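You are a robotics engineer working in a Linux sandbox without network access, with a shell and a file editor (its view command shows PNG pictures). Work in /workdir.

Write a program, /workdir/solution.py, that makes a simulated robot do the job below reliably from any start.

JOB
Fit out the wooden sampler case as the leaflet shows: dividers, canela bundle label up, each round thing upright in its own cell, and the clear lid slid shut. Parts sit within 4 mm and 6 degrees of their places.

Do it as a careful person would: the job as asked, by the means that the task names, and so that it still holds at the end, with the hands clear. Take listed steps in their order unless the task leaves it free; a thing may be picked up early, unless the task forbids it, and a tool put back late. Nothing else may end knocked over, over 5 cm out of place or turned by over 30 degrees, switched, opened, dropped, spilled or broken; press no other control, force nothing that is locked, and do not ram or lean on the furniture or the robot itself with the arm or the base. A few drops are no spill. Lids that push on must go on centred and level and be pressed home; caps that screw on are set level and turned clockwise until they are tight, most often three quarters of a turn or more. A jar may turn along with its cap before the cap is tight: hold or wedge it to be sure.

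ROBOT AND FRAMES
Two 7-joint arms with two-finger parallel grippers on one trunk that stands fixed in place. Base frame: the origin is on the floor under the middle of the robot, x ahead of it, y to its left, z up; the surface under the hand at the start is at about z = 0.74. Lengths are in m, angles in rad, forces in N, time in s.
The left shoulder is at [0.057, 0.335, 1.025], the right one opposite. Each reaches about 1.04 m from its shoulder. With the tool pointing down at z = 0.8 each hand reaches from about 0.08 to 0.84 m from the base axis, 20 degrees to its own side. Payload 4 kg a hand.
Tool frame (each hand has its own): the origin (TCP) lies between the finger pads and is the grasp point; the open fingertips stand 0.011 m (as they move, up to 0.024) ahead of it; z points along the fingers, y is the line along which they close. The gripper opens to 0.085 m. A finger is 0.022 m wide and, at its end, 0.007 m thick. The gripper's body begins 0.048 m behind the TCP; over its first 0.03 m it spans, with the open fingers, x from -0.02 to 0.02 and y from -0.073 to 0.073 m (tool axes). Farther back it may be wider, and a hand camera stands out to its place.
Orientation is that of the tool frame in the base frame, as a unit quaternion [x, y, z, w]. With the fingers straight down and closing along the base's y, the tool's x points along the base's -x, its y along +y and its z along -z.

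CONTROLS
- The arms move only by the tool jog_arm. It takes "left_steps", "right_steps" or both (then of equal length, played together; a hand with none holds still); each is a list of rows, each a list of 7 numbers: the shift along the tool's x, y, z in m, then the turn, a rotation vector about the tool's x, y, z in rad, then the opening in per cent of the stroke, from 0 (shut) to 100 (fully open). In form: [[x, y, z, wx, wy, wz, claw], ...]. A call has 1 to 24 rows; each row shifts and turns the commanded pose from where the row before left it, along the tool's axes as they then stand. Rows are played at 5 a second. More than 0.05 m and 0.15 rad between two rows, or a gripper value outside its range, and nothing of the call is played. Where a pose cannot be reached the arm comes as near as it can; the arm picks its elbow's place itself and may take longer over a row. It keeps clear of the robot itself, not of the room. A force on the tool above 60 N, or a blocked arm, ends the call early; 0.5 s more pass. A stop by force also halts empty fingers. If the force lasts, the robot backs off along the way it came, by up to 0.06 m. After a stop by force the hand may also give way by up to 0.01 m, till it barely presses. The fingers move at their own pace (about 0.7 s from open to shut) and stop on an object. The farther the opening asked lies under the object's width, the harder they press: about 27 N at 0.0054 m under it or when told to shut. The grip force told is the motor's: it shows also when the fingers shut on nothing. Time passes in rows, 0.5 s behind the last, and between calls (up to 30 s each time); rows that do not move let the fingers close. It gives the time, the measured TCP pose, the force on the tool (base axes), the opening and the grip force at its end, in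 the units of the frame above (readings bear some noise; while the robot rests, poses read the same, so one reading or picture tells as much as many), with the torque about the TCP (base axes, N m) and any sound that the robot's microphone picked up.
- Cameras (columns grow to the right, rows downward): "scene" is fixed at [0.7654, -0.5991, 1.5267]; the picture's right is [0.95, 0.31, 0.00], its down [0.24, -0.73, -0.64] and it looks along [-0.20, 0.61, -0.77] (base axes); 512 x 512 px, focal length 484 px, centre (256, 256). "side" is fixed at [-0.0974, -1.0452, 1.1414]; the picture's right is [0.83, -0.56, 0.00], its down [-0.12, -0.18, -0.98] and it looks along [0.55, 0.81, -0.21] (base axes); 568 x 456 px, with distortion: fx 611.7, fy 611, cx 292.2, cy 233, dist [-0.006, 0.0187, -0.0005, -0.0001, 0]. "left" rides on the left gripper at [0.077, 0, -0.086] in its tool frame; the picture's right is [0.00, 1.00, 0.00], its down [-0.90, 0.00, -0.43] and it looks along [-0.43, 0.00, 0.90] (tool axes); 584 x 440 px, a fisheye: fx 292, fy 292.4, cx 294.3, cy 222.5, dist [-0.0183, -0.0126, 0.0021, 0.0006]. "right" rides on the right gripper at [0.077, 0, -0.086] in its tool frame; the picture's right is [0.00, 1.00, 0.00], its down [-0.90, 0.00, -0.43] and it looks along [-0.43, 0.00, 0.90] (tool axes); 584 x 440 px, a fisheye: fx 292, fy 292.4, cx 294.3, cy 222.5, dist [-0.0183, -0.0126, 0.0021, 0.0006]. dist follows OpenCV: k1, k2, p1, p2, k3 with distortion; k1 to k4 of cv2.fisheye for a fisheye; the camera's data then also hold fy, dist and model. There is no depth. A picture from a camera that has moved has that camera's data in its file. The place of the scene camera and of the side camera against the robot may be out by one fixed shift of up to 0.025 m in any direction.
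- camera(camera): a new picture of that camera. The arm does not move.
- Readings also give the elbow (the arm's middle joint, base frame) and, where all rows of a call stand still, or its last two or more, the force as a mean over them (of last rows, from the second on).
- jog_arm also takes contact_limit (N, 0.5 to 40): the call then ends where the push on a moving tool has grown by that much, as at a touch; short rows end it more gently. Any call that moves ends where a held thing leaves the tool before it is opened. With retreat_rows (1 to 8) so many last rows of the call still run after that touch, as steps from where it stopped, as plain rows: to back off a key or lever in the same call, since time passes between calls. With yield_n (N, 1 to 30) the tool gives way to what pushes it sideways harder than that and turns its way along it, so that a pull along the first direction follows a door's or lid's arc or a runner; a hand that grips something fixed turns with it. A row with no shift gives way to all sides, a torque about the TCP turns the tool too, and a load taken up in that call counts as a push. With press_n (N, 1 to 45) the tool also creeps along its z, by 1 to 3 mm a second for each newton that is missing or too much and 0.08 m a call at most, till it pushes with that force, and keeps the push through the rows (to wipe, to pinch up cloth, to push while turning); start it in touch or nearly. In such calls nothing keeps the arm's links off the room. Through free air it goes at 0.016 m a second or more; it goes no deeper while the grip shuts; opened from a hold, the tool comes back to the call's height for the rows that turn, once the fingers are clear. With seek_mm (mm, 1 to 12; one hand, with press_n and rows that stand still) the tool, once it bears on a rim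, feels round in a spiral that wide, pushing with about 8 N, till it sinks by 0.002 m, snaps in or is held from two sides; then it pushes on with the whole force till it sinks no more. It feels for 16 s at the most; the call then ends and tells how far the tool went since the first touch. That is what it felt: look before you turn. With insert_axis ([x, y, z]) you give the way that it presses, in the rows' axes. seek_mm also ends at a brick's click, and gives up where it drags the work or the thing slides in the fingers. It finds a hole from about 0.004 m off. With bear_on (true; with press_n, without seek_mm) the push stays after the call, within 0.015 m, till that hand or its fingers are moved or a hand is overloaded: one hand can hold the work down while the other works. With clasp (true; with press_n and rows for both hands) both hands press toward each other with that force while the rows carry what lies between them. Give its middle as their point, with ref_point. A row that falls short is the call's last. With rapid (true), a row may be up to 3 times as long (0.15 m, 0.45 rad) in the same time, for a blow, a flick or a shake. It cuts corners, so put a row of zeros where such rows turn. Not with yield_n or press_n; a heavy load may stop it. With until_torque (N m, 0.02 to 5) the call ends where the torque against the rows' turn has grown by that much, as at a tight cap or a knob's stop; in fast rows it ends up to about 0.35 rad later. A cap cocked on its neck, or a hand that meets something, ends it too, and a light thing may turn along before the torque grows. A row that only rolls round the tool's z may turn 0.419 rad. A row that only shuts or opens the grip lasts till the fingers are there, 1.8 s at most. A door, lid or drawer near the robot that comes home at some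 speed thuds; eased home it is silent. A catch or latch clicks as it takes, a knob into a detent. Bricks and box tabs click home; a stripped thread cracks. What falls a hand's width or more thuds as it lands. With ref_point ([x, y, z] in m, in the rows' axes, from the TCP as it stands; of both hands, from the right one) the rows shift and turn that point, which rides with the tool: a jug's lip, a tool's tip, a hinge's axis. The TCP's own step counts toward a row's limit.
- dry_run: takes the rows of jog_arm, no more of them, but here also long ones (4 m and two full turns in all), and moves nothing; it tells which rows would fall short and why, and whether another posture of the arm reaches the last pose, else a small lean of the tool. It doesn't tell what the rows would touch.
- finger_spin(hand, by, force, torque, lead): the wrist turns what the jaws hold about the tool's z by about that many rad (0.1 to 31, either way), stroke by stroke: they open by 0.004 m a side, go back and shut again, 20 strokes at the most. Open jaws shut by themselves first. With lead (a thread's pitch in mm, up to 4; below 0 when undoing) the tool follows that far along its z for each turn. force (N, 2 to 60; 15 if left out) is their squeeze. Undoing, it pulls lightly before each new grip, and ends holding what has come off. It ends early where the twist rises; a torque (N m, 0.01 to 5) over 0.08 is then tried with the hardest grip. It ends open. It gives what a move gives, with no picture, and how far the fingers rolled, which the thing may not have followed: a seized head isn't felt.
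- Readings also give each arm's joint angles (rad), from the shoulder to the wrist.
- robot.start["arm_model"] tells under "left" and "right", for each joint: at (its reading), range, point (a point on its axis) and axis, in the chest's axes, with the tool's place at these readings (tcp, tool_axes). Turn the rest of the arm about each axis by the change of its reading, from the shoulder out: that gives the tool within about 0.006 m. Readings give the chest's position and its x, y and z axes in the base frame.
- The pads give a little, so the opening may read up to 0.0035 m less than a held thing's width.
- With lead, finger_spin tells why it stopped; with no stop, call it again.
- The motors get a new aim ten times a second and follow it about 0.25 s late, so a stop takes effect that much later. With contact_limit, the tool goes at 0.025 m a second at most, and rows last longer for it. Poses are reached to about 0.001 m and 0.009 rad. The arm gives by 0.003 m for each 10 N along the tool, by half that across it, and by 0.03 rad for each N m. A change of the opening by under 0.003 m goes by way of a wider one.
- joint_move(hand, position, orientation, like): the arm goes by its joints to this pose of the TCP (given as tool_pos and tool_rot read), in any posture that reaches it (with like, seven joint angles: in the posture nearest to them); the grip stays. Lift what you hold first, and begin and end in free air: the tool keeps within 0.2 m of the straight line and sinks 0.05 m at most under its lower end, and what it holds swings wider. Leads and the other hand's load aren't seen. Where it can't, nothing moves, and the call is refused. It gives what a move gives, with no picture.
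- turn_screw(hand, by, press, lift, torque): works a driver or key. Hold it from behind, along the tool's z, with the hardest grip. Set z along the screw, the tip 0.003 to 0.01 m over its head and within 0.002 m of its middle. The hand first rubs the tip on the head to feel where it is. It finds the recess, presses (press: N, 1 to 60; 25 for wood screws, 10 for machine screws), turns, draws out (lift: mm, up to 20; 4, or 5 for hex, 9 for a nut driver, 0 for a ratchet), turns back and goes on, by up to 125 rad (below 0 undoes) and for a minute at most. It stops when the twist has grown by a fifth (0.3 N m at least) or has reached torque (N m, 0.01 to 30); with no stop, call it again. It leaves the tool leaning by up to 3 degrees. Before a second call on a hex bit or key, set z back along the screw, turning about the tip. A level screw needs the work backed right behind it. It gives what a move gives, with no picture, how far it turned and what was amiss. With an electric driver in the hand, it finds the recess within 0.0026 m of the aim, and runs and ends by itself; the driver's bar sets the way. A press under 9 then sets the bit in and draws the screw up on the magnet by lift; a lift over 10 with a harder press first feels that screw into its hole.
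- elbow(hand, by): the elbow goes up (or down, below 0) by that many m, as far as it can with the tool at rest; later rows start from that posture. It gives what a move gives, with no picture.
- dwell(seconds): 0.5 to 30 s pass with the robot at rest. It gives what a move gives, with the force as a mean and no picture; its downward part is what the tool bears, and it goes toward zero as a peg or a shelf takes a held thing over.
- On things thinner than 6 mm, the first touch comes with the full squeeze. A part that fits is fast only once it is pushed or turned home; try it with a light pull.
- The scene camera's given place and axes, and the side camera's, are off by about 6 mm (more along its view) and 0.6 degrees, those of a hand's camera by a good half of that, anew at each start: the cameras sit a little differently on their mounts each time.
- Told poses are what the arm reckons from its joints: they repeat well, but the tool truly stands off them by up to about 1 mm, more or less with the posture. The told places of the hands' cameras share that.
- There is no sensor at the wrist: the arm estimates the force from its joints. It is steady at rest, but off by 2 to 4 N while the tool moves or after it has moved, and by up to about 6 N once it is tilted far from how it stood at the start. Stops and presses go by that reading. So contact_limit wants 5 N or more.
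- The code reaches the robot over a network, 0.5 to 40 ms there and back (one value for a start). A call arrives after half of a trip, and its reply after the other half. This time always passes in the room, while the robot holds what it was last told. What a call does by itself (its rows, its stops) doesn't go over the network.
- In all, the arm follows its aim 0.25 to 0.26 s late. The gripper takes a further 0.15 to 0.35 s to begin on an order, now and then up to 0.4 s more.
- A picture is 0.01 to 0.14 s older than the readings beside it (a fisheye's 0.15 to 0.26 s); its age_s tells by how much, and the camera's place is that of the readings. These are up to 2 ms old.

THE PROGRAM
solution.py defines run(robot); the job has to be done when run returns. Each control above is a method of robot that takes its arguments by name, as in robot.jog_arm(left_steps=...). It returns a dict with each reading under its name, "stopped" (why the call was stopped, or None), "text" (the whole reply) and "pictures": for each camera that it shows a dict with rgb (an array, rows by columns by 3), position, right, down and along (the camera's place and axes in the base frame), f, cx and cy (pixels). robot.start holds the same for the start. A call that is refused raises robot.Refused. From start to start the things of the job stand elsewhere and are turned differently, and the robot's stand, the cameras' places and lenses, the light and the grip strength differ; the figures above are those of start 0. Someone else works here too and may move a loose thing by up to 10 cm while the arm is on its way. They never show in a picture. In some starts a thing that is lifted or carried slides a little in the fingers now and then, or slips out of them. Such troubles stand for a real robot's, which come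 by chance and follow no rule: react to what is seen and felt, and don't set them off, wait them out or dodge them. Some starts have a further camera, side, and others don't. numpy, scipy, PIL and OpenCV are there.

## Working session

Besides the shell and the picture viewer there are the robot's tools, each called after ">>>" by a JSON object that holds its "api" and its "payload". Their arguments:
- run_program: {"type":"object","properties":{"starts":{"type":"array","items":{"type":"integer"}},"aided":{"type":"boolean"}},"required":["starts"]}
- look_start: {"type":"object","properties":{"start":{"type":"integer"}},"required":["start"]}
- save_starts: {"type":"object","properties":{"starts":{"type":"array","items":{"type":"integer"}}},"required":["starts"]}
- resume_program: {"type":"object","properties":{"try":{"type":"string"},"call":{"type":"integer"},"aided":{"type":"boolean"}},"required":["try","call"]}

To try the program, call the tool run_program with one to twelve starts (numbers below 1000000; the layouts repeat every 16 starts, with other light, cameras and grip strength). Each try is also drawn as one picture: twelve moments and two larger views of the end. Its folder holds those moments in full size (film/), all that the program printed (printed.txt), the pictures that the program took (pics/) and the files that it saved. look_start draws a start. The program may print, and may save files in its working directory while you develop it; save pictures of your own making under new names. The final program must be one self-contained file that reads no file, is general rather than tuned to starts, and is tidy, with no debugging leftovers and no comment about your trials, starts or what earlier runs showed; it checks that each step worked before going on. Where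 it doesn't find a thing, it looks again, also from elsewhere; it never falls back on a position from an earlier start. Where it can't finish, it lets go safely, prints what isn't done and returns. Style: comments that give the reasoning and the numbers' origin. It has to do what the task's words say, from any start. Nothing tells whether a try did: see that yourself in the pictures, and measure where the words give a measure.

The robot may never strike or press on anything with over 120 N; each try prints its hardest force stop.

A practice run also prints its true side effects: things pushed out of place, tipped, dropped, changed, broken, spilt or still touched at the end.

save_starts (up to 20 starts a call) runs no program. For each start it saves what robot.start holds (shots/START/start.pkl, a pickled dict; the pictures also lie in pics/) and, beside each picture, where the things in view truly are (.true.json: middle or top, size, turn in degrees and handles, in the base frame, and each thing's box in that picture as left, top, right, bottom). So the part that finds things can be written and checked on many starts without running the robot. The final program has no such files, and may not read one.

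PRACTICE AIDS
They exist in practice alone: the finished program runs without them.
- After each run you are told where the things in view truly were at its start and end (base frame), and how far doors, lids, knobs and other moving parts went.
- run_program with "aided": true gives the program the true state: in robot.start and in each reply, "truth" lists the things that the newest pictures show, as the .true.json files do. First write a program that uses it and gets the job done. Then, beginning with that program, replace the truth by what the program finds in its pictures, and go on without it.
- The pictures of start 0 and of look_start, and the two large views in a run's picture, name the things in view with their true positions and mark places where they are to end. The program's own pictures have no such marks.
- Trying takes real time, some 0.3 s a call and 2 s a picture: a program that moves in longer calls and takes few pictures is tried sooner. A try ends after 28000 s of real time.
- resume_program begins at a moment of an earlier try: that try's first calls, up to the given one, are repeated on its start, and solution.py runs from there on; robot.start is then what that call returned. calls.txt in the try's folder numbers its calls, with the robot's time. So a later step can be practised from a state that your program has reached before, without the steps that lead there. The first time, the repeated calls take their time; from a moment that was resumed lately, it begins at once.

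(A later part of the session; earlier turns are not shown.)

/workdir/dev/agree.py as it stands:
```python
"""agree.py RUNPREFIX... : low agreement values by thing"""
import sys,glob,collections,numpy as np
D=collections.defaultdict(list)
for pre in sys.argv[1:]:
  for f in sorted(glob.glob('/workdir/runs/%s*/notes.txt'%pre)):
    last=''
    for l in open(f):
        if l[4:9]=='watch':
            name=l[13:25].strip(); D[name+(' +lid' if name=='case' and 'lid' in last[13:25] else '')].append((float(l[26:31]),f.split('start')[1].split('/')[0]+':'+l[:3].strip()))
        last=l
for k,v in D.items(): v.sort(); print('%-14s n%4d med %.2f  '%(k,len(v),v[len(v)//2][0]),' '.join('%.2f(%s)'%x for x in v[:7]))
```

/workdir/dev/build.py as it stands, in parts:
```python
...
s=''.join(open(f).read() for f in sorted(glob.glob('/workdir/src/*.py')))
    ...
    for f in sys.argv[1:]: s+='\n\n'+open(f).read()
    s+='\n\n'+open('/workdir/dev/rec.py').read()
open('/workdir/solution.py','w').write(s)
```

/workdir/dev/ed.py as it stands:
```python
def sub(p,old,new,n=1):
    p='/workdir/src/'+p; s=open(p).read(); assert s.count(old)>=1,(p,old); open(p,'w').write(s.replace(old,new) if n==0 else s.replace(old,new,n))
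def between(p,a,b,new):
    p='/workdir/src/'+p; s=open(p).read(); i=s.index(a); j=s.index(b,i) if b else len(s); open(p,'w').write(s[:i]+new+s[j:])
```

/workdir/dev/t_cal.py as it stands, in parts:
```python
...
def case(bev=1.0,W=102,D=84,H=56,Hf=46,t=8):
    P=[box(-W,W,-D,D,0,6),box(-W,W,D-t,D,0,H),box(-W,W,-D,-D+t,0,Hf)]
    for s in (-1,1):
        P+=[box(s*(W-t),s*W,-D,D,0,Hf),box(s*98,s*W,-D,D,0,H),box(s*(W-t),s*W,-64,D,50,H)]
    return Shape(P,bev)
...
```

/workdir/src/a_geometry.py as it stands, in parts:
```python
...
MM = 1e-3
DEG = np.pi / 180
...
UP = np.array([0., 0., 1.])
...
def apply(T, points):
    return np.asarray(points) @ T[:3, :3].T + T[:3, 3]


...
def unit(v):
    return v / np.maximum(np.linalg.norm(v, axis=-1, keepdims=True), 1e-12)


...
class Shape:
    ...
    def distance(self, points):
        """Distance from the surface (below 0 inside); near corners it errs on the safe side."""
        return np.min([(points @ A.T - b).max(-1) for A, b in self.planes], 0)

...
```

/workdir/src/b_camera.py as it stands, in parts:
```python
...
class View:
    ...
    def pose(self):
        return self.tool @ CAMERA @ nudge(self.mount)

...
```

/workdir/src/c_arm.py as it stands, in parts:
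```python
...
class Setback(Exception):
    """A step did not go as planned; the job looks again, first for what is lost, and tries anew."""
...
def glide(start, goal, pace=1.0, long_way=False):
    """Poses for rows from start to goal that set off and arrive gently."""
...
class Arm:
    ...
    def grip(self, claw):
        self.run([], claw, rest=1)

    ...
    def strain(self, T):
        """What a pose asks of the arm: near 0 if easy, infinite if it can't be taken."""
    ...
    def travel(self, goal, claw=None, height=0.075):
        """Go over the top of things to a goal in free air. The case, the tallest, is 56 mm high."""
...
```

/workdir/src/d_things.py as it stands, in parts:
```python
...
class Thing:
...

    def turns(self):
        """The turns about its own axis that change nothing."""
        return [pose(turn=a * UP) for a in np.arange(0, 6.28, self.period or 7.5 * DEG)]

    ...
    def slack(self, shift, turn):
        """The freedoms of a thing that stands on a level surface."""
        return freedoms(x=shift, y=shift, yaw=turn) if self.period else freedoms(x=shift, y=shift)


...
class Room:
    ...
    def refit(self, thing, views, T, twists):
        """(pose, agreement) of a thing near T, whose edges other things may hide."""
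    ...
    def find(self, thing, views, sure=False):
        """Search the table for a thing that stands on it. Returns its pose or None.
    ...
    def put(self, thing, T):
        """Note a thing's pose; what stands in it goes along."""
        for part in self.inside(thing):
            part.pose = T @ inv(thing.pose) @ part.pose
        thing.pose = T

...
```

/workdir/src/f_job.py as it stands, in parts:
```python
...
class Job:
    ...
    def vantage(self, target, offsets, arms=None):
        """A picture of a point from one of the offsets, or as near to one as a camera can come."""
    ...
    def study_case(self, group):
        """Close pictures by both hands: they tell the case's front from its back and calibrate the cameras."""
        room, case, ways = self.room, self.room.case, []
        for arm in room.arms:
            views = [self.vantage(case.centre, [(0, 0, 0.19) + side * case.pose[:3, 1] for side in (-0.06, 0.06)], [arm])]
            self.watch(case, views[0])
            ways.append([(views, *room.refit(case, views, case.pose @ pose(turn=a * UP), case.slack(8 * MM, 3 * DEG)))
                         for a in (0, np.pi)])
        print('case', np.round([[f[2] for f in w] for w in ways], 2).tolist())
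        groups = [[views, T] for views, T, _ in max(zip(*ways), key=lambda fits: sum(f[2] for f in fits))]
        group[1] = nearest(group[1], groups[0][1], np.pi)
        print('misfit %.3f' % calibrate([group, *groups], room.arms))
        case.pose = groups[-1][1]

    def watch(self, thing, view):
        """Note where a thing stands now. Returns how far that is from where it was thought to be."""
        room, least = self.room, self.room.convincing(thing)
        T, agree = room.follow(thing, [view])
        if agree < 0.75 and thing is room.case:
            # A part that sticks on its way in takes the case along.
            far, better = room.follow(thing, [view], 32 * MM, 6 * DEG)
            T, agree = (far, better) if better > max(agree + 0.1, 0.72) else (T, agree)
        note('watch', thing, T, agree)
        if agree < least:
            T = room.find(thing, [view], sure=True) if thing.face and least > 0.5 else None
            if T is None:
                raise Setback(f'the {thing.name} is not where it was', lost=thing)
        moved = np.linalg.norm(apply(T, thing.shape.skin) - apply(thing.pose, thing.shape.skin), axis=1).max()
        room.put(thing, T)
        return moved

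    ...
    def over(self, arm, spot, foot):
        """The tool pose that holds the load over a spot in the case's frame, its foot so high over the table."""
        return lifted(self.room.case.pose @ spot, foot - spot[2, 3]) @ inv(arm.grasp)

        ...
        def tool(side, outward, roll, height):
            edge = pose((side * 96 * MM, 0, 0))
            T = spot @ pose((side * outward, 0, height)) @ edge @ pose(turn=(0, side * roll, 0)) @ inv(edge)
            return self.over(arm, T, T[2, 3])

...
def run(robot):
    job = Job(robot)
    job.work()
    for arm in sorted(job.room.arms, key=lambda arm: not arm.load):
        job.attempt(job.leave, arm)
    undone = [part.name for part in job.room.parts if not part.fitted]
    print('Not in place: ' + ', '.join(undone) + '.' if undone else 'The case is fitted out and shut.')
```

>>> {"api": "run_program", "payload": {"starts": [77,85,87,89,94,120,121,122,123,124], "aided": true}}

```text
start 77: the program ran to its end; ended at 556 s after 315 calls; force stops 0; side effects: none; picture: runs/024_start77/film.png
truly, at the start (base frame, m): wooden sampler case middle [0.651, 0.054, 0.768], turned -89.0 degrees; plain long divider middle [0.803, 0.288, 0.76], turned -112.0 degrees; slotted long divider middle [0.77, 0.301, 0.76], turned -112.0 degrees; short divider middle [0.736, 0.315, 0.76], turned -112.0 degrees; short divider middle [0.703, 0.328, 0.76], turned -112.0 degrees; copal resin tin middle [0.499, 0.48, 0.756], turned 139.0 degrees; mirra resin tin middle [0.575, 0.234, 0.756], turned 140.0 degrees; rosa resin tin middle [0.434, -0.007, 0.756], turned 87.0 degrees; champa cone tub middle [0.431, 0.114, 0.758], turned -20.0 degrees; clay cone burner middle [0.569, 0.365, 0.755],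 turned -5.0 degrees; pino cone tub middle [0.468, 0.052, 0.758], turned 83.0 degrees; canela bar bundle middle [0.675, -0.317, 0.757], turned 10.0 degrees; clear sliding lid middle [0.48, -0.174, 0.749], turned -7.0 degrees
truly, at the end (base frame, m): wooden sampler case middle [0.59, 0.023, 0.768], turned -89.0 degrees; plain long divider middle [0.627, 0.024, 0.758], turned 91.0 degrees; slotted long divider middle [0.57, 0.023, 0.758], turned 91.0 degrees; short divider middle [0.569, 0.054, 0.758], turned -179.0 degrees; short divider middle [0.57, -0.009, 0.758], turned -179.0 degrees; copal resin tin middle [0.598, 0.087, 0.762], turned 85.0 degrees; mirra resin tin middle [0.599, 0.023, 0.762], turned 154.0 degrees; rosa resin tin middle [0.599, -0.04, 0.762], turned 112.0 degrees; champa cone tub middle [0.542, 0.084, 0.764], turned -27.0 degrees; clay cone burner middle [0.541, 0.023, 0.761], turned -35.0 degrees; pino cone tub middle [0.544, -0.04, 0.764], turned -60.0 degrees; canela bar bundle middle [0.648, 0.025, 0.763], turned -179.0 degrees; clear sliding lid middle [0.586, 0.023, 0.795], turned -89.0 degrees; rosa bar bundle middle [0.513, -0.687, 0.753], turned -90.0 degrees; pino bar bundle middle [0.513, -0.753, 0.753], turned -90.0 degrees; copal bar bundle middle [0.513, -0.819, 0.753], turned -90.0 degrees
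case [[0.76, 1.0], [0.83, 0.97]]
misfit 0.044
canela bundle 9.8 site [  0.59   0.03 -88.95]
plain long divider 12.4 site False
The case is fitted out and shut.
calls 316 t 555.9

start 85: the program ran to its end; ended at 560 s after 317 calls; force stops 0; side effects: none; picture: runs/024_start85/film.png
truly, at the start (base frame, m): wooden sampler case middle [0.56, -0.024, 0.768], turned -95.0 degrees; plain long divider middle [0.598, 0.299, 0.76], turned -84.0 degrees; slotted long divider middle [0.562, 0.295, 0.76], turned -84.0 degrees; short divider middle [0.526, 0.291, 0.76], turned -84.0 degrees; short divider middle [0.49, 0.288, 0.76], turned -84.0 degrees; copal resin tin middle [0.393, 0.234, 0.756], turned 37.0 degrees; mirra resin tin middle [0.507, 0.141, 0.756], turned -139.0 degrees; rosa resin tin middle [0.423, -0.021, 0.756], turned 84.0 degrees; champa cone tub middle [0.347, 0.018, 0.758], turned 3.0 degrees; clay cone burner middle [0.598, 0.442, 0.755], turned 121.0 degrees; pino cone tub middle [0.382, 0.108, 0.758], turned 160.0 degrees; canela bar bundle middle [0.704, -0.278, 0.757], turned 105.0 degrees; clear sliding lid middle [0.403, -0.303, 0.749], turned 41.0 degrees; divider holder middle [0.544, 0.293, 0.748], turned -84.0 degrees; leaflet middle [0.784, 0.013, 0.873], turned -90.0 degrees
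truly, at the end (base frame, m): wooden sampler case middle [0.558, -0.026, 0.768], turned -96.0 degrees; plain long divider middle [0.595, -0.03, 0.758], turned -96.0 degrees; slotted long divider middle [0.538, -0.024, 0.758], turned -96.0 degrees; short divider middle [0.541, 0.007, 0.758], turned -6.0 degrees; short divider middle [0.535, -0.056, 0.758], turned -6.0 degrees; copal resin tin middle [0.573, 0.035, 0.762], turned -7.0 degrees; mirra resin tin middle [0.567, -0.027, 0.762], turned -77.0 degrees; rosa resin tin middle [0.56, -0.09, 0.762], turned 121.0 degrees; champa cone tub middle [0.517, 0.04, 0.764], turned 85.0 degrees; clay cone burner middle [0.508, -0.021, 0.761], turned 100.0 degrees; pino cone tub middle [0.505, -0.083, 0.764], turned -178.0 degrees; canela bar bundle middle [0.616, -0.031, 0.763], turned 174.0 degrees; clear sliding lid middle [0.554, -0.026, 0.795], turned -96.0 degrees; divider holder middle [0.544, 0.293, 0.748], turned -84.0 degrees; rosa bar bundle middle [0.413, -0.737, 0.753], turned -90.0 degrees; pino bar bundle middle [0.413, -0.803, 0.753], turned -90.0 degrees
case [[0.86, 0.98], [0.77, 0.98]]
misfit 0.053
Setback: the mirra tin has slipped out. 165
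  171 located  mirra tin     err[ -0.0  -0.2   0.5] yaw   27 tilt 0/0
The case is fitted out and shut.
calls 318 t 559.6

start 87: the program ran to its end; ended at 501 s after 295 calls; force stops 0; side effects: none; picture: runs/024_start87/film.png
truly, at the start (base frame, m): wooden sampler case middle [0.545, 0.013, 0.768], turned -90.0 degrees; plain long divider middle [0.552, 0.307, 0.76], turned -84.0 degrees; slotted long divider middle [0.516, 0.303, 0.76], turned -84.0 degrees; short divider middle [0.48, 0.299, 0.76], turned -84.0 degrees; short divider middle [0.445, 0.295, 0.76], turned -84.0 degrees; copal resin tin middle [0.362, -0.132, 0.756], turned -39.0 degrees; mirra resin tin middle [0.602, 0.194, 0.756], turned 81.0 degrees; rosa resin tin middle [0.4, 0.059, 0.756], turned 62.0 degrees; champa cone tub middle [0.527, 0.162, 0.758], turned 95.0 degrees; clay cone burner middle [0.395, 0.128, 0.755], turned -72.0 degrees; pino cone tub middle [0.327, 0.186, 0.758], turned 129.0 degrees; canela bar bundle middle [0.512, -0.146, 0.757], turned -86.0 degrees; clear sliding lid middle [0.517, -0.338, 0.749], turned 178.0 degrees; divider holder middle [0.498, 0.301, 0.748], turned -84.0 degrees; leaflet middle [0.784, 0.013, 0.873], turned -90.0 degrees
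truly, at the end (base frame, m): wooden sampler case middle [0.544, 0.014, 0.768], turned -90.0 degrees; plain long divider middle [0.581, 0.014, 0.758], turned -90.0 degrees; slotted long divider middle [0.524, 0.014, 0.758], turned -90.0 degrees; short divider middle [0.523, 0.046, 0.758], turned 0.0 degrees; short divider middle [0.524, -0.018, 0.758], turned 0.0 degrees; copal resin tin middle [0.55, 0.076, 0.762], turned -16.0 degrees; mirra resin tin middle [0.553, 0.014, 0.762], turned 96.0 degrees; rosa resin tin middle [0.552, -0.049, 0.762], turned 53.0 degrees; champa cone tub middle [0.496, 0.076, 0.764], turned -17.0 degrees; clay cone burner middle [0.494, 0.014, 0.761], turned -75.0 degrees; pino cone tub middle [0.495, -0.05, 0.764], turned -164.0 degrees; canela bar bundle middle [0.601, 0.014, 0.763], turned 0.0 degrees; clear sliding lid middle [0.539, 0.013, 0.795], turned -90.0 degrees; divider holder middle [0.498, 0.301, 0.748], turned -84.0 degrees; rosa bar bundle middle [0.413, -0.737, 0.753], turned -90.0 degrees; pino bar bundle middle [0.413, -0.803, 0.753], turned -90.0 degrees
case [[0.8, 0.97], [0.79, 0.95]]
misfit 0.067
The case is fitted out and shut.
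calls 296 t 500.9

start 89: the program ran to its end; ended at 626 s after 358 calls; force stops 0; side effects: none; picture: runs/024_start89/film.png
truly, at the start (base frame, m): wooden sampler case middle [0.593, 0.043, 0.768], turned -100.0 degrees; plain long divider middle [0.666, 0.302, 0.76], turned -102.0 degrees; slotted long divider middle [0.631, 0.309, 0.76], turned -102.0 degrees; short divider middle [0.596, 0.317, 0.76], turned -102.0 degrees; short divider middle [0.56, 0.324, 0.76], turned -102.0 degrees; copal resin tin middle [0.517, 0.485, 0.756], turned -166.0 degrees; mirra resin tin middle [0.479, 0.218, 0.756], turned -107.0 degrees; rosa resin tin middle [0.436, 0.126, 0.756], turned -94.0 degrees; champa cone tub middle [0.462, 0.358, 0.758], turned -8.0 degrees; clay cone burner middle [0.609, 0.444, 0.755], turned 77.0 degrees; pino cone tub middle [0.415, 0.013, 0.758], turned 172.0 degrees; canela bar bundle middle [0.677, -0.314, 0.757], turned 67.0 degrees; clear sliding lid middle [0.475, -0.217, 0.749], turned -99.0 degrees; divider holder middle [0.613, 0.313, 0.748], turned -102.0 degrees; leaflet middle [0.816, 0.04, 0.873], turned -89.0 degrees
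truly, at the end (base frame, m): wooden sampler case middle [0.582, 0.097, 0.768], turned -98.0 degrees; plain long divider middle [0.619, 0.091, 0.758], turned -98.0 degrees; slotted long divider middle [0.562, 0.099, 0.758], turned 82.0 degrees; short divider middle [0.567, 0.131, 0.758], turned 172.0 degrees; short divider middle [0.558, 0.068, 0.758], turned 172.0 degrees; copal resin tin middle [0.6, 0.159, 0.762], turned 133.0 degrees; mirra resin tin middle [0.591, 0.096, 0.762], turned -117.0 degrees; rosa resin tin middle [0.582, 0.033, 0.762], turned -141.0 degrees; champa cone tub middle [0.544, 0.165, 0.764], turned -55.0 degrees; clay cone burner middle [0.534, 0.104, 0.761], turned 39.0 degrees; pino cone tub middle [0.526, 0.041, 0.764], turned -159.0 degrees; canela bar bundle middle [0.639, 0.089, 0.763], turned 172.0 degrees; clear sliding lid middle [0.578, 0.097, 0.795], turned -98.0 degrees; rosa bar bundle middle [0.463, -0.687, 0.753], turned -90.0 degrees; pino bar bundle middle [0.463, -0.753, 0.753], turned -90.0 degrees; divider holder middle [0.612, 0.313, 0.748], turned -101.0 degrees
case [[0.84, 0.94], [0.86, 0.96]]
misfit 0.037
Setback: the plain long divider has slipped out. 67
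   73 located  plain long d  err[  0.4   0.0   0.5] yaw   -0 tilt 90/90
  pinch left w24 lean 0 spare 16 [-0. -1.  0.] [-75.  -1.  12.]
    == plain long d off [0.7 0.3 0. ] tilt 180 t 244
Setback: the copal tin is not in its place. 211
The case is fitted out and shut.
calls 359 t 626.0

start 94: the program ran to its end; ended at 567 s after 323 calls; force stops 0; side effects: none; picture: runs/024_start94/film.png
truly, at the start (base frame, m): wooden sampler case middle [0.564, 0.063, 0.768], turned -179.0 degrees; plain long divider middle [0.631, 0.255, 0.76], turned -111.0 degrees; slotted long divider middle [0.597, 0.268, 0.76], turned -111.0 degrees; short divider middle [0.564, 0.28, 0.76], turned -111.0 degrees; short divider middle [0.53, 0.293, 0.76], turned -111.0 degrees; copal resin tin middle [0.454, 0.208, 0.756], turned -129.0 degrees; mirra resin tin middle [0.415, 0.078, 0.756], turned 79.0 degrees; rosa resin tin middle [0.426, 0.296, 0.756], turned -50.0 degrees; champa cone tub middle [0.336, 0.356, 0.758], turned -168.0 degrees; clay cone burner middle [0.355, 0.12, 0.755], turned -179.0 degrees; pino cone tub middle [0.494, -0.079, 0.758], turned -130.0 degrees; canela bar bundle middle [0.584, -0.232, 0.757], turned 173.0 degrees; clear sliding lid middle [0.405, -0.236, 0.749], turned 179.0 degrees; divider holder middle [0.58, 0.274, 0.748], turned -111.0 degrees; leaflet middle [0.784, 0.013, 0.873], turned -90.0 degrees
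truly, at the end (base frame, m): wooden sampler case middle [0.564, 0.061, 0.768], turned -179.0 degrees; plain long divider middle [0.564, 0.024, 0.758], turned -179.0 degrees; slotted long divider middle [0.564, 0.082, 0.758], turned -179.0 degrees; short divider middle [0.596, 0.082, 0.758], turned 90.0 degrees; short divider middle [0.532, 0.081, 0.758], turned 91.0 degrees; copal resin tin middle [0.626, 0.054, 0.762], turned -96.0 degrees; mirra resin tin middle [0.565, 0.053, 0.762], turned -9.0 degrees; rosa resin tin middle [0.501, 0.052, 0.762], turned -74.0 degrees; champa cone tub middle [0.627, 0.109, 0.764], turned 63.0 degrees; clay cone burner middle [0.564, 0.109, 0.761], turned 165.0 degrees; pino cone tub middle [0.501, 0.109, 0.764], turned -61.0 degrees; canela bar bundle middle [0.565, 0.003, 0.763], turned 90.0 degrees; clear sliding lid middle [0.564, 0.066, 0.795], turned -180.0 degrees; rosa bar bundle middle [0.413, -0.737, 0.753], turned -90.0 degrees; divider holder middle [0.58, 0.274, 0.748], turned -111.0 degrees; pino bar bundle middle [0.413, -0.803, 0.753], turned -90.0 degrees
case [[0.75, 0.98], [0.88, 0.97]]
misfit 0.052
Setback: the rosa tin has slipped out. 187
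  194 located  rosa tin      err[ -0.4   0.2   0.5] yaw  -33 tilt 0/0
The case is fitted out and shut.
calls 324 t 567.0

start 120: the program ran to its end; ended at 511 s after 305 calls; force stops 0; side effects: none; picture: runs/024_start120/film.png
truly, at the start (base frame, m): wooden sampler case middle [0.661, 0.054, 0.768], turned -14.0 degrees; plain long divider middle [0.731, 0.345, 0.76], turned -84.0 degrees; slotted long divider middle [0.695, 0.341, 0.76], turned -84.0 degrees; short divider middle [0.659, 0.338, 0.76], turned -84.0 degrees; short divider middle [0.624, 0.334, 0.76], turned -84.0 degrees; copal resin tin middle [0.532, 0.299, 0.756], turned 63.0 degrees; mirra resin tin middle [0.493, 0.196, 0.756], turned 141.0 degrees; rosa resin tin middle [0.636, 0.5, 0.756], turned 150.0 degrees; champa cone tub middle [0.471, 0.076, 0.758], turned 88.0 degrees; clay cone burner middle [0.563, 0.23, 0.755], turned 118.0 degrees; pino cone tub middle [0.739, 0.198, 0.758], turned 0.0 degrees; canela bar bundle middle [0.796, -0.247, 0.757], turned -177.0 degrees; clear sliding lid middle [0.596, -0.23, 0.749], turned 131.0 degrees; divider holder middle [0.677, 0.34, 0.748], turned -84.0 degrees
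truly, at the end (base frame, m): wooden sampler case middle [0.597, 0.026, 0.768], turned -13.0 degrees; plain long divider middle [0.606, 0.062, 0.758], turned -13.0 degrees; slotted long divider middle [0.593, 0.006, 0.758], turned -13.0 degrees; short divider middle [0.562, 0.013, 0.758], turned -104.0 degrees; short divider middle [0.623, -0.001, 0.758], turned -103.0 degrees; copal resin tin middle [0.538, 0.048, 0.762], turned 51.0 degrees; mirra resin tin middle [0.599, 0.034, 0.762], turned 128.0 degrees; rosa resin tin middle [0.662, 0.019, 0.762], turned 52.0 degrees; champa cone tub middle [0.525, -0.006, 0.764], turned -40.0 degrees; clay cone burner middle [0.587, -0.022, 0.761], turned 62.0 degrees; pino cone tub middle [0.647, -0.034, 0.764], turned -51.0 degrees; canela bar bundle middle [0.611, 0.082, 0.763], turned 77.0 degrees; clear sliding lid middle [0.597, 0.021, 0.795], turned -13.0 degrees; rosa bar bundle middle [0.563, -0.687, 0.753], turned -90.0 degrees; pino bar bundle middle [0.563, -0.753, 0.753], turned -90.0 degrees; divider holder middle [0.678, 0.34, 0.748], turned -85.0 degrees
case [[0.83, 1.0], [0.72, 1.0]]
misfit 0.036
canela bundle 12.5 site [  0.6    0.03 -13.89]
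The case is fitted out and shut.
calls 306 t 510.6

start 121: the program ran to its end; ended at 485 s after 257 calls; force stops 0; side effects: none; picture: runs/024_start121/film.png
truly, at the start (base frame, m): wooden sampler case middle [0.593, 0.042, 0.768], turned -100.0 degrees; plain long divider middle [0.666, 0.302, 0.76], turned -102.0 degrees; slotted long divider middle [0.631, 0.309, 0.76], turned -102.0 degrees; short divider middle [0.596, 0.317, 0.76], turned -102.0 degrees; short divider middle [0.561, 0.324, 0.76], turned -102.0 degrees; copal resin tin middle [0.517, 0.484, 0.756], turned -166.0 degrees; mirra resin tin middle [0.479, 0.217, 0.756], turned -107.0 degrees; rosa resin tin middle [0.436, 0.126, 0.756], turned -94.0 degrees; champa cone tub middle [0.462, 0.358, 0.758], turned -9.0 degrees; clay cone burner middle [0.609, 0.443, 0.755], turned 77.0 degrees; pino cone tub middle [0.415, 0.013, 0.758], turned 172.0 degrees; canela bar bundle middle [0.677, -0.314, 0.757], turned 67.0 degrees; clear sliding lid middle [0.474, -0.217, 0.749], turned -99.0 degrees; divider holder middle [0.613, 0.313, 0.748], turned -102.0 degrees
truly, at the end (base frame, m): wooden sampler case middle [0.592, 0.04, 0.768], turned -100.0 degrees; plain long divider middle [0.629, 0.034, 0.758], turned 80.0 degrees; slotted long divider middle [0.573, 0.043, 0.758], turned 80.0 degrees; short divider middle [0.578, 0.075, 0.758], turned 170.0 degrees; short divider middle [0.567, 0.012, 0.758], turned 169.0 degrees; copal resin tin middle [0.61, 0.101, 0.762], turned 128.0 degrees; mirra resin tin middle [0.601, 0.039, 0.762], turned -119.0 degrees; rosa resin tin middle [0.59, -0.024, 0.762], turned -126.0 degrees; champa cone tub middle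 [0.503, 0.282, 0.758], turned -26.0 degrees; clay cone burner middle [0.609, 0.443, 0.755], turned 77.0 degrees; pino cone tub middle [0.415, 0.013, 0.758], turned 172.0 degrees; canela bar bundle middle [0.649, 0.03, 0.763], turned 170.0 degrees; clear sliding lid middle [0.474, -0.217, 0.749], turned -99.0 degrees; rosa bar bundle middle [0.463, -0.687, 0.753], turned -90.0 degrees; pino bar bundle middle [0.463, -0.753, 0.753], turned -90.0 degrees; divider holder middle [0.614, 0.312, 0.748], turned -102.0 degrees
case [[0.77, 0.99], [0.76, 0.91]]
misfit 0.040
Setback: the champa tub has slipped out. 192
  198 located  champa tub    err[ -0.9  -0.9   0.5] yaw   -0 tilt 0/0
Setback: the champa tub is not where it was. 201
Setback: the champa tub is not where it was. 205
Setback: the champa tub is not where it was. 209
Setback: the champa tub is not where it was. 213
Setback: the champa tub is not where it was. 217
Setback: the champa tub is not where it was. 221
Setback: the champa tub is not where it was. 225
Setback: the champa tub is not where it was. 229
Setback: the champa tub is not where it was. 233
Setback: the champa tub is not where it was. 237
Setback: the champa tub is not where it was. 241
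Setback: the champa tub is not where it was. 245
Setback: the champa tub is not where it was. 249
Setback: the champa tub is not where it was. 253
Setback: the champa tub is not where it was. 257
Not in place: champa tub, clay burner, pino tub, lid.
calls 258 t 484.7

start 122: the program ran to its end; ended at 512 s after 297 calls; force stops 0; side effects: none; picture: runs/024_start122/film.png
truly, at the start (base frame, m): wooden sampler case middle [0.635, 0.075, 0.768], turned -178.0 degrees; plain long divider middle [0.732, 0.348, 0.76], turned -91.0 degrees; slotted long divider middle [0.696, 0.348, 0.76], turned -91.0 degrees; short divider middle [0.66, 0.349, 0.76], turned -91.0 degrees; short divider middle [0.624, 0.35, 0.76], turned -91.0 degrees; copal resin tin middle [0.474, 0.229, 0.756], turned -40.0 degrees; mirra resin tin middle [0.593, 0.219, 0.756], turned 106.0 degrees; rosa resin tin middle [0.442, 0.401, 0.756], turned -142.0 degrees; champa cone tub middle [0.722, 0.515, 0.758], turned 128.0 degrees; clay cone burner middle [0.474, 0.564, 0.755], turned 56.0 degrees; pino cone tub middle [0.552, 0.466, 0.758], turned -88.0 degrees; canela bar bundle middle [0.694, -0.153, 0.757], turned -18.0 degrees; clear sliding lid middle [0.504, -0.156, 0.749], turned -92.0 degrees; divider holder middle [0.678, 0.349, 0.748], turned -91.0 degrees
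truly, at the end (base frame, m): wooden sampler case middle [0.635, 0.072, 0.768], turned -177.0 degrees; plain long divider middle [0.636, 0.036, 0.758], turned -178.0 degrees; slotted long divider middle [0.634, 0.092, 0.758], turned -177.0 degrees; short divider middle [0.665, 0.094, 0.758], turned 93.0 degrees; short divider middle [0.603, 0.091, 0.758], turned 93.0 degrees; copal resin tin middle [0.698, 0.066, 0.762], turned -66.0 degrees; mirra resin tin middle [0.636, 0.063, 0.762], turned 144.0 degrees; rosa resin tin middle [0.572, 0.061, 0.762], turned 179.0 degrees; champa cone tub middle [0.695, 0.123, 0.764], turned 170.0 degrees; clay cone burner middle [0.633, 0.121, 0.761], turned 38.0 degrees; pino cone tub middle [0.571, 0.116, 0.764], turned -151.0 degrees; canela bar bundle middle [0.637, 0.014, 0.763], turned -87.0 degrees; clear sliding lid middle [0.635, 0.077, 0.795], turned -177.0 degrees; rosa bar bundle middle [0.513, -0.637, 0.753], turned -90.0 degrees; pino bar bundle middle [0.513, -0.703, 0.753], turned -90.0 degrees; copal bar bundle middle [0.513, -0.769, 0.753], turned -90.0 degrees
case [[0.76, 1.0], [0.87, 1.0]]
misfit 0.040
The case is fitted out and shut.
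calls 298 t 512.3

start 123: the program ran to its end; ended at 597 s after 348 calls; force stops 0; side effects: none; picture: runs/024_start123/film.png
truly, at the start (base frame, m): wooden sampler case middle [0.661, 0.042, 0.768], turned -180.0 degrees; plain long divider middle [0.721, 0.266, 0.76], turned -104.0 degrees; slotted long divider middle [0.686, 0.275, 0.76], turned -104.0 degrees; short divider middle [0.651, 0.284, 0.76], turned -104.0 degrees; short divider middle [0.616, 0.293, 0.76], turned -104.0 degrees; copal resin tin middle [0.451, 0.424, 0.756], turned 127.0 degrees; mirra resin tin middle [0.424, 0.262, 0.756], turned -127.0 degrees; rosa resin tin middle [0.568, 0.469, 0.756], turned 96.0 degrees; champa cone tub middle [0.467, -0.003, 0.758], turned 85.0 degrees; clay cone burner middle [0.423, 0.34, 0.755], turned 8.0 degrees; pino cone tub middle [0.536, 0.198, 0.758], turned -76.0 degrees; canela bar bundle middle [0.7, -0.32, 0.757], turned 157.0 degrees; clear sliding lid middle [0.492, -0.227, 0.749], turned 88.0 degrees; divider holder middle [0.669, 0.279, 0.748], turned -104.0 degrees
truly, at the end (base frame, m): wooden sampler case middle [0.658, 0.043, 0.768], turned 179.0 degrees; plain long divider middle [0.658, 0.006, 0.758], turned 179.0 degrees; slotted long divider middle [0.659, 0.063, 0.758], turned 179.0 degrees; short divider middle [0.69, 0.063, 0.758], turned 89.0 degrees; short divider middle [0.627, 0.064, 0.758], turned 90.0 degrees; copal resin tin middle [0.721, 0.034, 0.762], turned 85.0 degrees; mirra resin tin middle [0.658, 0.035, 0.762], turned -112.0 degrees; rosa resin tin middle [0.595, 0.036, 0.762], turned -145.0 degrees; champa cone tub middle [0.721, 0.09, 0.764], turned 94.0 degrees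; clay cone burner middle [0.658, 0.092, 0.761], turned -52.0 degrees; pino cone tub middle [0.598, 0.091, 0.764], turned -82.0 degrees; canela bar bundle middle [0.657, -0.015, 0.763], turned 89.0 degrees; clear sliding lid middle [0.658, 0.047, 0.795], turned 179.0 degrees; rosa bar bundle middle [0.513, -0.737, 0.753], turned -90.0 degrees; pino bar bundle middle [0.513, -0.803, 0.753], turned -90.0 degrees; divider holder middle [0.668, 0.279, 0.748], turned -104.0 degrees
Setback: the case is not where it was. 28
case [[0.87, 0.98], [0.72, 0.72]]
misfit 0.050
Setback: the slotted long divider has slipped out. 126
  131 located  slotted long  err[ -0.9   1.1   0.7] yaw   -0 tilt 0/1
The case is fitted out and shut.
calls 349 t 596.7

start 124: the program ran to its end; ended at 589 s after 352 calls; force stops 0; side effects: none; picture: runs/024_start124/film.png
truly, at the start (base frame, m): wooden sampler case middle [0.613, -0.014, 0.768], turned 93.0 degrees; plain long divider middle [0.643, 0.303, 0.76], turned -89.0 degrees; slotted long divider middle [0.607, 0.302, 0.76], turned -89.0 degrees; short divider middle [0.571, 0.302, 0.76], turned -89.0 degrees; short divider middle [0.535, 0.302, 0.76], turned -89.0 degrees; copal resin tin middle [0.435, 0.315, 0.756], turned -47.0 degrees; mirra resin tin middle [0.523, 0.405, 0.756], turned 116.0 degrees; rosa resin tin middle [0.423, -0.008, 0.756], turned -33.0 degrees; champa cone tub middle [0.606, 0.158, 0.758], turned -71.0 degrees; clay cone burner middle [0.499, 0.188, 0.755], turned 15.0 degrees; pino cone tub middle [0.357, 0.107, 0.758], turned -45.0 degrees; canela bar bundle middle [0.653, -0.304, 0.757], turned -17.0 degrees; clear sliding lid middle [0.481, -0.32, 0.749], turned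 -70.0 degrees; divider holder middle [0.589, 0.302, 0.748], turned -89.0 degrees
truly, at the end (base frame, m): wooden sampler case middle [0.578, -0.016, 0.768], turned 4.0 degrees; plain long divider middle [0.575, 0.021, 0.758], turned -176.0 degrees; slotted long divider middle [0.579, -0.036, 0.758], turned -176.0 degrees; short divider middle [0.547, -0.038, 0.758], turned -86.0 degrees; short divider middle [0.611, -0.033, 0.758], turned -86.0 degrees; copal resin tin middle [0.515, -0.012, 0.762], turned 175.0 degrees; mirra resin tin middle [0.577, -0.007, 0.762], turned -15.0 degrees; rosa resin tin middle [0.639, -0.003, 0.762], turned -129.0 degrees; champa cone tub middle [0.519, -0.066, 0.764], turned -151.0 degrees; clay cone burner middle [0.581, -0.064, 0.761], turned -86.0 degrees; pino cone tub middle [0.644, -0.058, 0.764], turned -153.0 degrees; canela bar bundle middle [0.573, 0.043, 0.763], turned -86.0 degrees; clear sliding lid middle [0.578, -0.02, 0.795], turned 4.0 degrees; rosa bar bundle middle [0.463, -0.737, 0.753], turned -90.0 degrees; divider holder middle [0.589, 0.302, 0.748], turned -90.0 degrees; pino bar bundle middle [0.463, -0.803, 0.753], turned -90.0 degrees
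case [[0.98, 0.71], [0.98, 0.73]]
misfit 0.038
lid None site [ 0.58 -0.01  2.78]
Setback: the lid has slipped out. 298
  305 located  lid           err[  0.2   0.6   0.3] yaw   -0 tilt 0/0
The case is fitted out and shut.
calls 353 t 588.8
```

```bash
cd /workdir; grep -h felt runs/024*/notes.txt | cut -c1-32 | tr '\n' ';'; echo; grep -A14 "SETBACK the champa tub has" runs/024_start121/notes.txt; grep -B8 -A12 "SETBACK the copal" runs/024_start89/notes.txt; head -8 runs/024_start123/notes.txt; python3 dev/agree.py 024; cat dev/show.py | head -20; cd dev; python3 show.py 024_start121 200 202
```

```text
303 felt     lid          0.000 ;295 felt     lid          0.000 ;346 felt     lid          0.000 ;350 felt     lid          0.000 ;313 felt     lid          0.000 ;315 felt     lid          0.000 ;293 felt     lid          0.000 ;356 felt     lid          0.000 ;321 felt     lid          0.000 ;
191 SETBACK the champa tub has slipped out
193 watch    case         0.992 d[  1.1  -0.5   0.0   0.0   0.0  -0.1] err[  0.1   0.8   0.0] yaw   -0 tilt 0/0
193 trace    champa tub   0.726 d[-149.9  89.0 -65.9  16.2  33.1 -14.7] err[ -7.0   4.8   2.8] yaw  -29 tilt 0/37
198 trace    champa tub   0.618 d[ -3.5   0.2  30.9 -42.1 141.8 -26.8] err[ -1.0   1.4  -0.5] yaw   -0 tilt 0/179
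198 located  champa tub   0.000 d[  0.0   0.0   0.0   0.0   0.0   0.0] err[ -0.9  -0.9   0.5] yaw   -0 tilt 0/0
200 watch    champa tub   0.531 d[  0.5   0.2   0.0   0.0   0.0   0.0] err[ -0.5  -0.7   0.5] yaw   -0 tilt 0/0
200 SETBACK the champa tub is not where it was
202 watch    divider hold 0.971 d[  0.5   1.3   0.0   0.0   0.0   0.0] err[ -0.3   1.6   0.5] yaw   -0 tilt 0/0
202 still    champa tub   0.993 d[  0.3   0.3   0.0   0.0   0.0   0.0] err[ -0.6  -0.6   0.5] yaw   -0 tilt 0/0
204 watch    champa tub   0.500 d[  0.0   0.0   0.0   0.0   0.0   0.0] err[ -0.6  -0.6   0.5] yaw   -0 tilt 0/0
204 SETBACK the champa tub is not where it was
206 watch    divider hold 0.980 d[ -0.3   0.0   0.0   0.0   0.0   0.1] err[ -0.7   1.6   0.5] yaw   -0 tilt 0/0
206 still    champa tub   0.996 d[ -0.0  -0.3  -0.0   0.0   0.0   0.0] err[ -0.7  -0.9   0.5] yaw   -0 tilt 0/0
208 watch    champa tub   0.544 d[  0.6  -0.0   0.0   0.0   0.0   0.0] err[ -0.1  -0.9   0.5] yaw   -0 tilt 0/0
208 SETBACK the champa tub is not where it was
193 watch    case         0.994 d[  0.2  -0.3   0.0   0.0   0.0  -0.6] err[  0.1  -1.3   0.0] yaw   -0 tilt 0/0
193 load0.77 copal tin    0.789 d[ -1.0   0.0  -0.8   0.0  -0.0   0.0] err[ -0.9  -0.3  -0.5] yaw  -15 tilt 0/0
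201 watch    case         0.984 d[ -0.5   0.3   0.0   0.0   0.0   0.4] err[ -0.4  -0.9   0.0] yaw    0 tilt 0/0
201 load0.86 copal tin    0.855 d[ -0.8   0.0  -0.3  -0.0  -0.0   0.0] err[ -0.2  -0.1  -0.4] yaw  -14 tilt 0/0
208 watch    case         0.994 d[  0.3  -0.0   0.0   0.0   0.0   0.1] err[ -0.1  -0.9   0.0] yaw    0 tilt 0/0
208 watch    copal tin    1.000 d[ -3.2  -0.2   0.0   0.0   0.0   0.0] err[ -0.6  -0.2   0.5] yaw  -13 tilt 0/0
210 watch    case         0.941 d[ -0.1   0.4   0.0   0.0   0.0   0.1] err[ -0.2  -0.5   0.0] yaw    0 tilt 0/0
210 watch    copal tin    1.000 d[ -3.1  -0.4   0.0   0.0   0.0   0.0] err[ -0.5  -0.2   0.5] yaw  -13 tilt 0/0
210 SETBACK the copal tin is not in its place
217 watch    case         0.986 d[ -0.0  -0.1   0.0   0.0   0.0   0.0] err[ -0.2  -0.6   0.0] yaw    0 tilt 0/0
217 still    copal tin    1.000 d[ -0.9   0.6   0.0   0.0   0.0   0.0] err[ -0.2  -0.5   0.5] yaw  -13 tilt 0/0
    == copal tin    off [-1.4 -0.2 -0.5] tilt 0 t 405
219 watch    mirra tin    1.000 d[ -0.0   0.4   0.0   0.0   0.0   0.0] err[ -0.2  -0.4   0.5] yaw   17 tilt 0/0
223 bias     mirra tin    0.913 d[ -2.0   0.0  -2.0   0.0   0.0   0.0] err[ -2.1  -0.3  -2.5] yaw    2 tilt 0/0
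226 watch    case         0.867 d[ -0.2   0.1   0.0   0.0   0.0  -0.1] err[ -0.4  -0.5   0.0] yaw    0 tilt 0/0
226 load0.90 mirra tin    0.896 d[ -0.4   0.0   0.1   0.0   0.0  -0.0] err[ -0.4  -0.1   0.4] yaw    2 tilt 0/0
236 watch    case         0.969 d[  0.1  -0.1   0.0   0.0   0.0   0.0] err[ -0.3  -0.6   0.0] yaw    0 tilt 0/0
236 load0.83 mirra tin    0.827 d[ -0.8   0.0  -0.3  -0.0  -0.0  -0.0] err[ -1.2   0.5  -0.2] yaw    2 tilt 0/0
242 watch    case         0.888 d[  0.1  -0.2   0.0   0.0   0.0  -0.0] err[ -0.2  -0.8   0.0] yaw    0 tilt 0/0
242 watch    mirra tin    1.000 d[ -0.5   0.6   0.0   0.0   0.0   0.0] err[ -0.4  -0.3   0.5] yaw    3 tilt 0/0
    == mirra tin    off [-1.1 -0.6 -0.5] tilt 0 t 440
 24 watch    case         0.821 d[ -0.1  -2.0   0.0   0.0   0.0  -0.0] err[ -0.1  -1.1   0.0] yaw   -0 tilt 0/0
 27 watch    case         0.576 d[ -0.3   1.8   0.0   0.0   0.0   0.0] err[ -0.4   0.7   0.0] yaw   -0 tilt 0/0
 27 SETBACK the case is not where it was
 53 watch    case         0.868 d[  1.0  -1.2   0.0   0.0   0.0   0.2] err[ -0.0  -0.8   0.0] yaw    0 tilt 0/0
 56 watch    case         0.722 d[ -1.3  -7.7   0.0   0.0   0.0  -0.1] err[ -1.3  -8.5   0.0] yaw    0 tilt 0/0
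 61 watch    canela bundl 0.862 d[  0.6   0.6   0.0   0.0   0.0  -0.1] err[  2.3  -0.2   0.0] yaw    0 tilt 0/0
 65 bias     canela bundl 0.587 d[  0.4   0.0  -0.2   0.0   0.0   0.0] err[  2.7   0.2  -0.2] yaw    0 tilt 0/0
 68 watch    case         0.993 d[ -1.4   0.5   0.0   0.0   0.0   0.2] err[  0.5  -0.0   0.0] yaw    0 tilt 0/0
case           n 447 med 0.98   0.35(89:24) 0.58(123:27) 0.65(87:191) 0.65(121:113) 0.68(87:195) 0.69(121:129) 0.70(121:179)
canela bundl   n  30 med 0.91   0.53(124:56) 0.56(123:88) 0.56(94:57) 0.75(120:67) 0.79(120:258) 0.82(94:30) 0.85(121:30)
divider hold   n  57 med 0.90   0.81(123:176) 0.82(123:133) 0.82(121:120) 0.83(94:127) 0.84(89:160) 0.84(123:116) 0.85(87:61)
plain long d   n  21 med 0.95   0.50(124:84) 0.57(87:83) 0.59(120:89) 0.79(121:81) 0.84(89:119) 0.84(120:69) 0.86(85:85)
slotted long   n  21 med 0.96   0.53(123:153) 0.90(77:118) 0.91(123:116) 0.93(85:87) 0.94(122:99) 0.94(87:101) 0.94(87:85)
left short d   n  20 med 0.99   0.56(123:173) 0.94(85:105) 0.94(85:121) 0.96(94:106) 0.96(120:110) 0.97(121:104) 0.97(87:103)
right short    n  20 med 0.98   0.66(123:193) 0.91(85:123) 0.93(94:142) 0.95(87:123) 0.95(120:133) 0.96(121:135) 0.97(123:176)
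copal tin      n  32 med 1.00   0.00(122:142) 0.91(124:152) 0.91(87:144) 0.95(85:143) 0.97(77:159) 1.00(121:137) 1.00(120:156)
mirra tin      n  31 med 1.00   0.97(77:175) 0.99(85:158) 1.00(85:173) 1.00(120:171) 1.00(120:184) 1.00(120:258) 1.00(121:154)
rosa tin       n  32 med 1.00   0.00(85:192) 0.94(123:230) 0.94(77:195) 0.94(85:194) 1.00(120:186) 1.00(120:200) 1.00(120:258)
champa tub     n  44 med 0.99   0.50(121:204) 0.51(121:228) 0.53(121:200) 0.54(121:216) 0.54(121:224) 0.54(121:248) 0.54(121:244)
clay burner    n  30 med 1.00   0.00(94:238) 0.08(94:240) 0.88(94:242) 0.97(120:225) 0.99(85:233) 1.00(122:219) 1.00(120:239)
pino tub       n  28 med 1.00   0.92(94:265) 0.93(77:250) 0.97(87:234) 1.00(120:241) 1.00(120:256) 1.00(120:258) 1.00(122:238)
lid            n  19 med 0.93   0.75(87:291) 0.77(122:293) 0.82(94:318) 0.86(87:260) 0.88(123:343) 0.90(85:309) 0.91(77:309)
case +lid      n  37 med 0.73   0.60(123:329) 0.64(120:287) 0.64(89:344) 0.64(94:306) 0.66(123:333) 0.66(77:299) 0.67(94:310)
"""show.py RUN call call ... : the hand pictures of these calls"""
from logs import *
L=log(sys.argv[1]); V={v.n:v for v in views(L,False)}; ims=[]
for n in map(int,sys.argv[2:]):
    v=V[min(V,key=lambda k:abs(k-n))]; im=bgr(v); cv2.putText(im,str(v.n),(4,20),0,.7,(0,255,255),2); ims.append(im)
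tile(ims,min(3,len(ims)) if len(ims)!=4 else 2)
```

View /tmp/m.png

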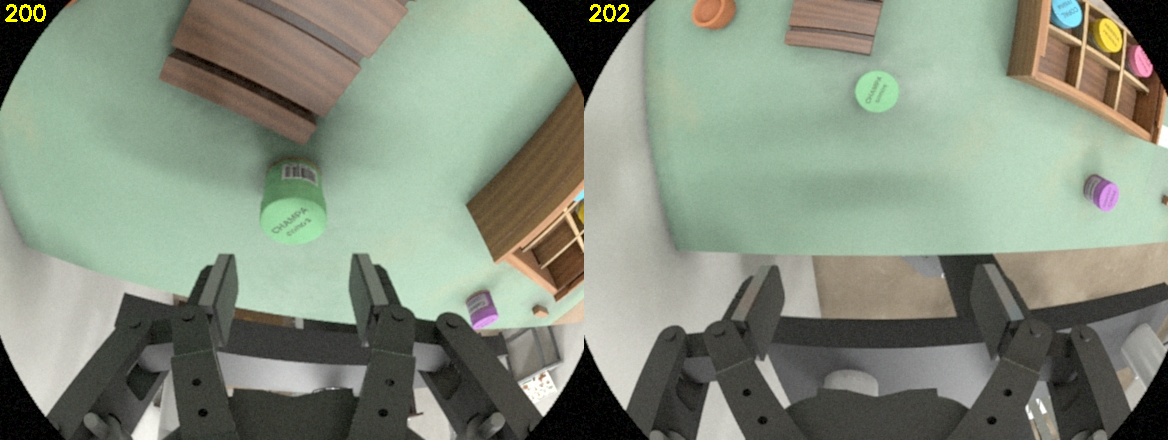

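```bash
cd /workdir/dev; cat > /tmp/e4.py <<'EOF'
import sys; sys.path.insert(0,'/workdir/dev')
from ed import *
D='d_things.py'; F='f_job.py'
between(F,"        if agree < least:\n            T = room.find","        room.put(thing, T)\n        return moved",'''        # In poor light, faint edges are enough if they are just where they should be.
        if agree < (0.3 if thing.distance(T) < 2.5 * MM else least):
            T = room.find(thing, [view], sure=True) if thing.face and least > 0.5 else None
            if T is None:
                raise Setback(f'the {thing.name} is not where it was', lost=thing)
        moved = thing.distance(T)
''')
sub(D,'''    def turns(self):''','''    def distance(self, T):
        """How far any of its points would have to move for it to stand at T."""
        return np.linalg.norm(apply(T, self.shape.skin) - apply(self.pose, self.shape.skin), axis=1).max()

    def turns(self):''')
between(F,"        room, case, ways = self.room, self.room.case, []","        print('case'",'''        room, case, ways = self.room, self.room.case, []

        def both_ways(views):
            return [(views, *room.refit(case, views, case.pose @ pose(turn=a * UP), case.slack(12 * MM, 4 * DEG))) for a in (0, np.pi)]

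        for arm in room.arms:
            views = [self.vantage(case.centre, [(0, 0, 0.19) + side * case.pose[:3, 1] for side in (-0.06, 0.06)], [arm])]
            ways.append(both_ways(views))
            if max(agree for *_, agree in ways[-1]) < 0.8:
                self.watch(case, views[0])
                ways[-1] = both_ways(views)
''')
EOF
python3 /tmp/e4.py; cat slips.py m_drop.py rec.py build.py
```

```text
import sys,glob,pickle,os
import numpy as np
pat=sys.argv[1:] or ['01[5-9]','02*']
for d in sorted(sum((glob.glob('/workdir/runs/%s_start*'%p) for p in pat),[])):
    if not os.path.exists(d+'/log.pkl'): continue
    L=pickle.load(open(d+'/log.pkl','rb')); held={}; out=[]; gf=[]
    for i,(n,kw,r) in enumerate(L):
        if n!='jog_arm': continue
        for h in('left','right'):
            if h+'_steps' not in kw: continue
            claw=kw[h+'_steps'][-1][6]; w=r[h+'_opening']
            if claw==0 and w>.0015 and h not in held: held[h]=(r['t'],w); gf.append(r[h+'_grip_force'])
            elif h in held and (claw>0 or w<.0015):
                t,w0=held.pop(h); out.append('%.0f:%.0fs%s'%(w0*1e3,r['t']-t,'!!' if claw==0 else ''))
    print(os.path.basename(d).replace('_start',' '),'F%.0f'%np.median(gf or [0]),' '.join(out[:20]))
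def run(robot):
    job=Job(robot); job.take_stock(); room=job.room; case=room.case
    rng=np.random.default_rng(int(abs(case.pose[0,3])*1e5))
    parts=[room.bundle,*room.dividers,*room.pots]
    inside=list(rng.permutation(len(parts))[:3])
    for k,part in enumerate(parts):
        try:
            way=job.fetch(part,placing=False); arm=way.arm
            if k in inside: spot=case.pose@flat(*rng.uniform(-.06,.06,2),z=0); spot=flat(*spot[:2,3],yaw_of(part.pose)+rng.uniform(-.6,.6))
            else: spot=free_spot(arm)
            T=lifted(spot,0.075)@inv(arm.grasp)
            arm.travel(T)
            a=0 if k in inside else rng.uniform(.6,1.1)
            if a: 
                for sg in (1,-1):
                    U=lifted(T,0.0)@pose(turn=(sg*a,0,0))
                    if arm.passable(glide(T,U),arm.opening): arm.move(U,rest=1); break
            arm.grip(part.hold.width+0.02); arm.load=None; part.pose=None
            arm.run([],rest=4)
            arm.move(lifted(T,0.02))
            here=Thing('x',None); here.pose=flat(*spot[:2,3])
            print(part.name,len(REC.log),k in inside,round(a,2))
            for off,h in (((0,0),.2),((0.07,0),.14),((-.05,.06),.14),((-.05,-.06),.14)):
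                job.vantage(here,h,[off],[arm])
            t=[t for t in REC.log[-1][2]['truth'] if t['name']==NAMES.get(part.name,part.name)]
            if t:
                t=min(t,key=lambda t:np.linalg.norm(t['centre'][:2]-spot[:2,3])); print('  ',np.round(t['centre'][:2]-spot[:2,3],3),t['centre'][2],t['tilt'])
                part.pose=flat(*t['centre'][:2],t['yaw']*DEG)
        except Setback as e: print(part.name,e); arm.load=None
import pickle, traceback
np.set_printoptions(precision=3, suppress=True, linewidth=170)
class Rec:
    def __init__(s, robot):
        s.r=robot; s.start=robot.start; s.Refused=robot.Refused; s.log=[('start',None,robot.start)]; s.t=0
    def __getattr__(s,name):
        def call(**kw):
            out=getattr(s.r,name)(**kw); s.log.append((name,kw,out)); s.t=out.get('t',s.t); return out
        return call
_run=run
def run(robot):
    global REC
    REC=Rec(robot)
    try: _run(REC)
    except Exception: print(traceback.format_exc()[-700:])
    finally:
        for _,_,out in REC.log:
            for p in out.get('pictures',{}).values(): p['rgb']=cv2.imencode('.png',np.asarray(p['rgb']))[1]
        pickle.dump(REC.log,open('log.pkl','wb'))
        print('calls',len(REC.log),'t',REC.t)
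"""build.py [main.py]: concatenates src/*.py (+ a dev main and the recorder) into solution.py"""
import sys,glob
final=len(sys.argv)<2
s=''.join(open(f).read() for f in sorted(glob.glob('/workdir/src/*.py')))
if not final:
    for f in sys.argv[1:]: s+='\n\n'+open(f).read()
    s+='\n\n'+open('/workdir/dev/rec.py').read()
open('/workdir/solution.py','w').write(s)
```

```bash
cd /workdir; cat > dev/chaos.py <<'EOF'
# development only: lets parts fall over the case, to exercise the recovery
_carry=Job.carry; DROPPED=set(); P=0.6; RNG=[]
def carry(s,arm,spot):
    part=arm.load
    if not RNG: RNG.append(np.random.default_rng(int(abs(s.robot.start['left_tool_pos'][0])*1e5)+SEED))
    rng=RNG[0]
    if part.name not in DROPPED:
        DROPPED.add(part.name)
        if rng.random()<P:
            goal=s.over(arm,spot,75*MM); back=np.r_[unit((arm.aim-goal)[:2,3]),0]; d=max(0,rng.uniform(-.02,.12))
            mid=pose(back*d)@goal@pose(turn=rng.uniform(-3,3)*d*UP)
            if arm.strain(mid)==np.inf: mid=pose(back*d)@goal
            arm.travel(mid); arm.load=None
            arm.run(glide(mid,pose(-back*d*.3)@mid,pace=.15),claw=arm.width+20*MM,rest=3)
            part.pose=arm.tool@arm.grasp; arm.grip(0)
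            raise Setback(f'the {part.name} DROPPED {d*1e3:.0f}',lost=part)
    _carry(s,arm,spot)
Job.carry=carry
SEED=0
EOF
python3 dev/build.py dev/notes.py dev/chaos.py
```

```text
(no output)
```

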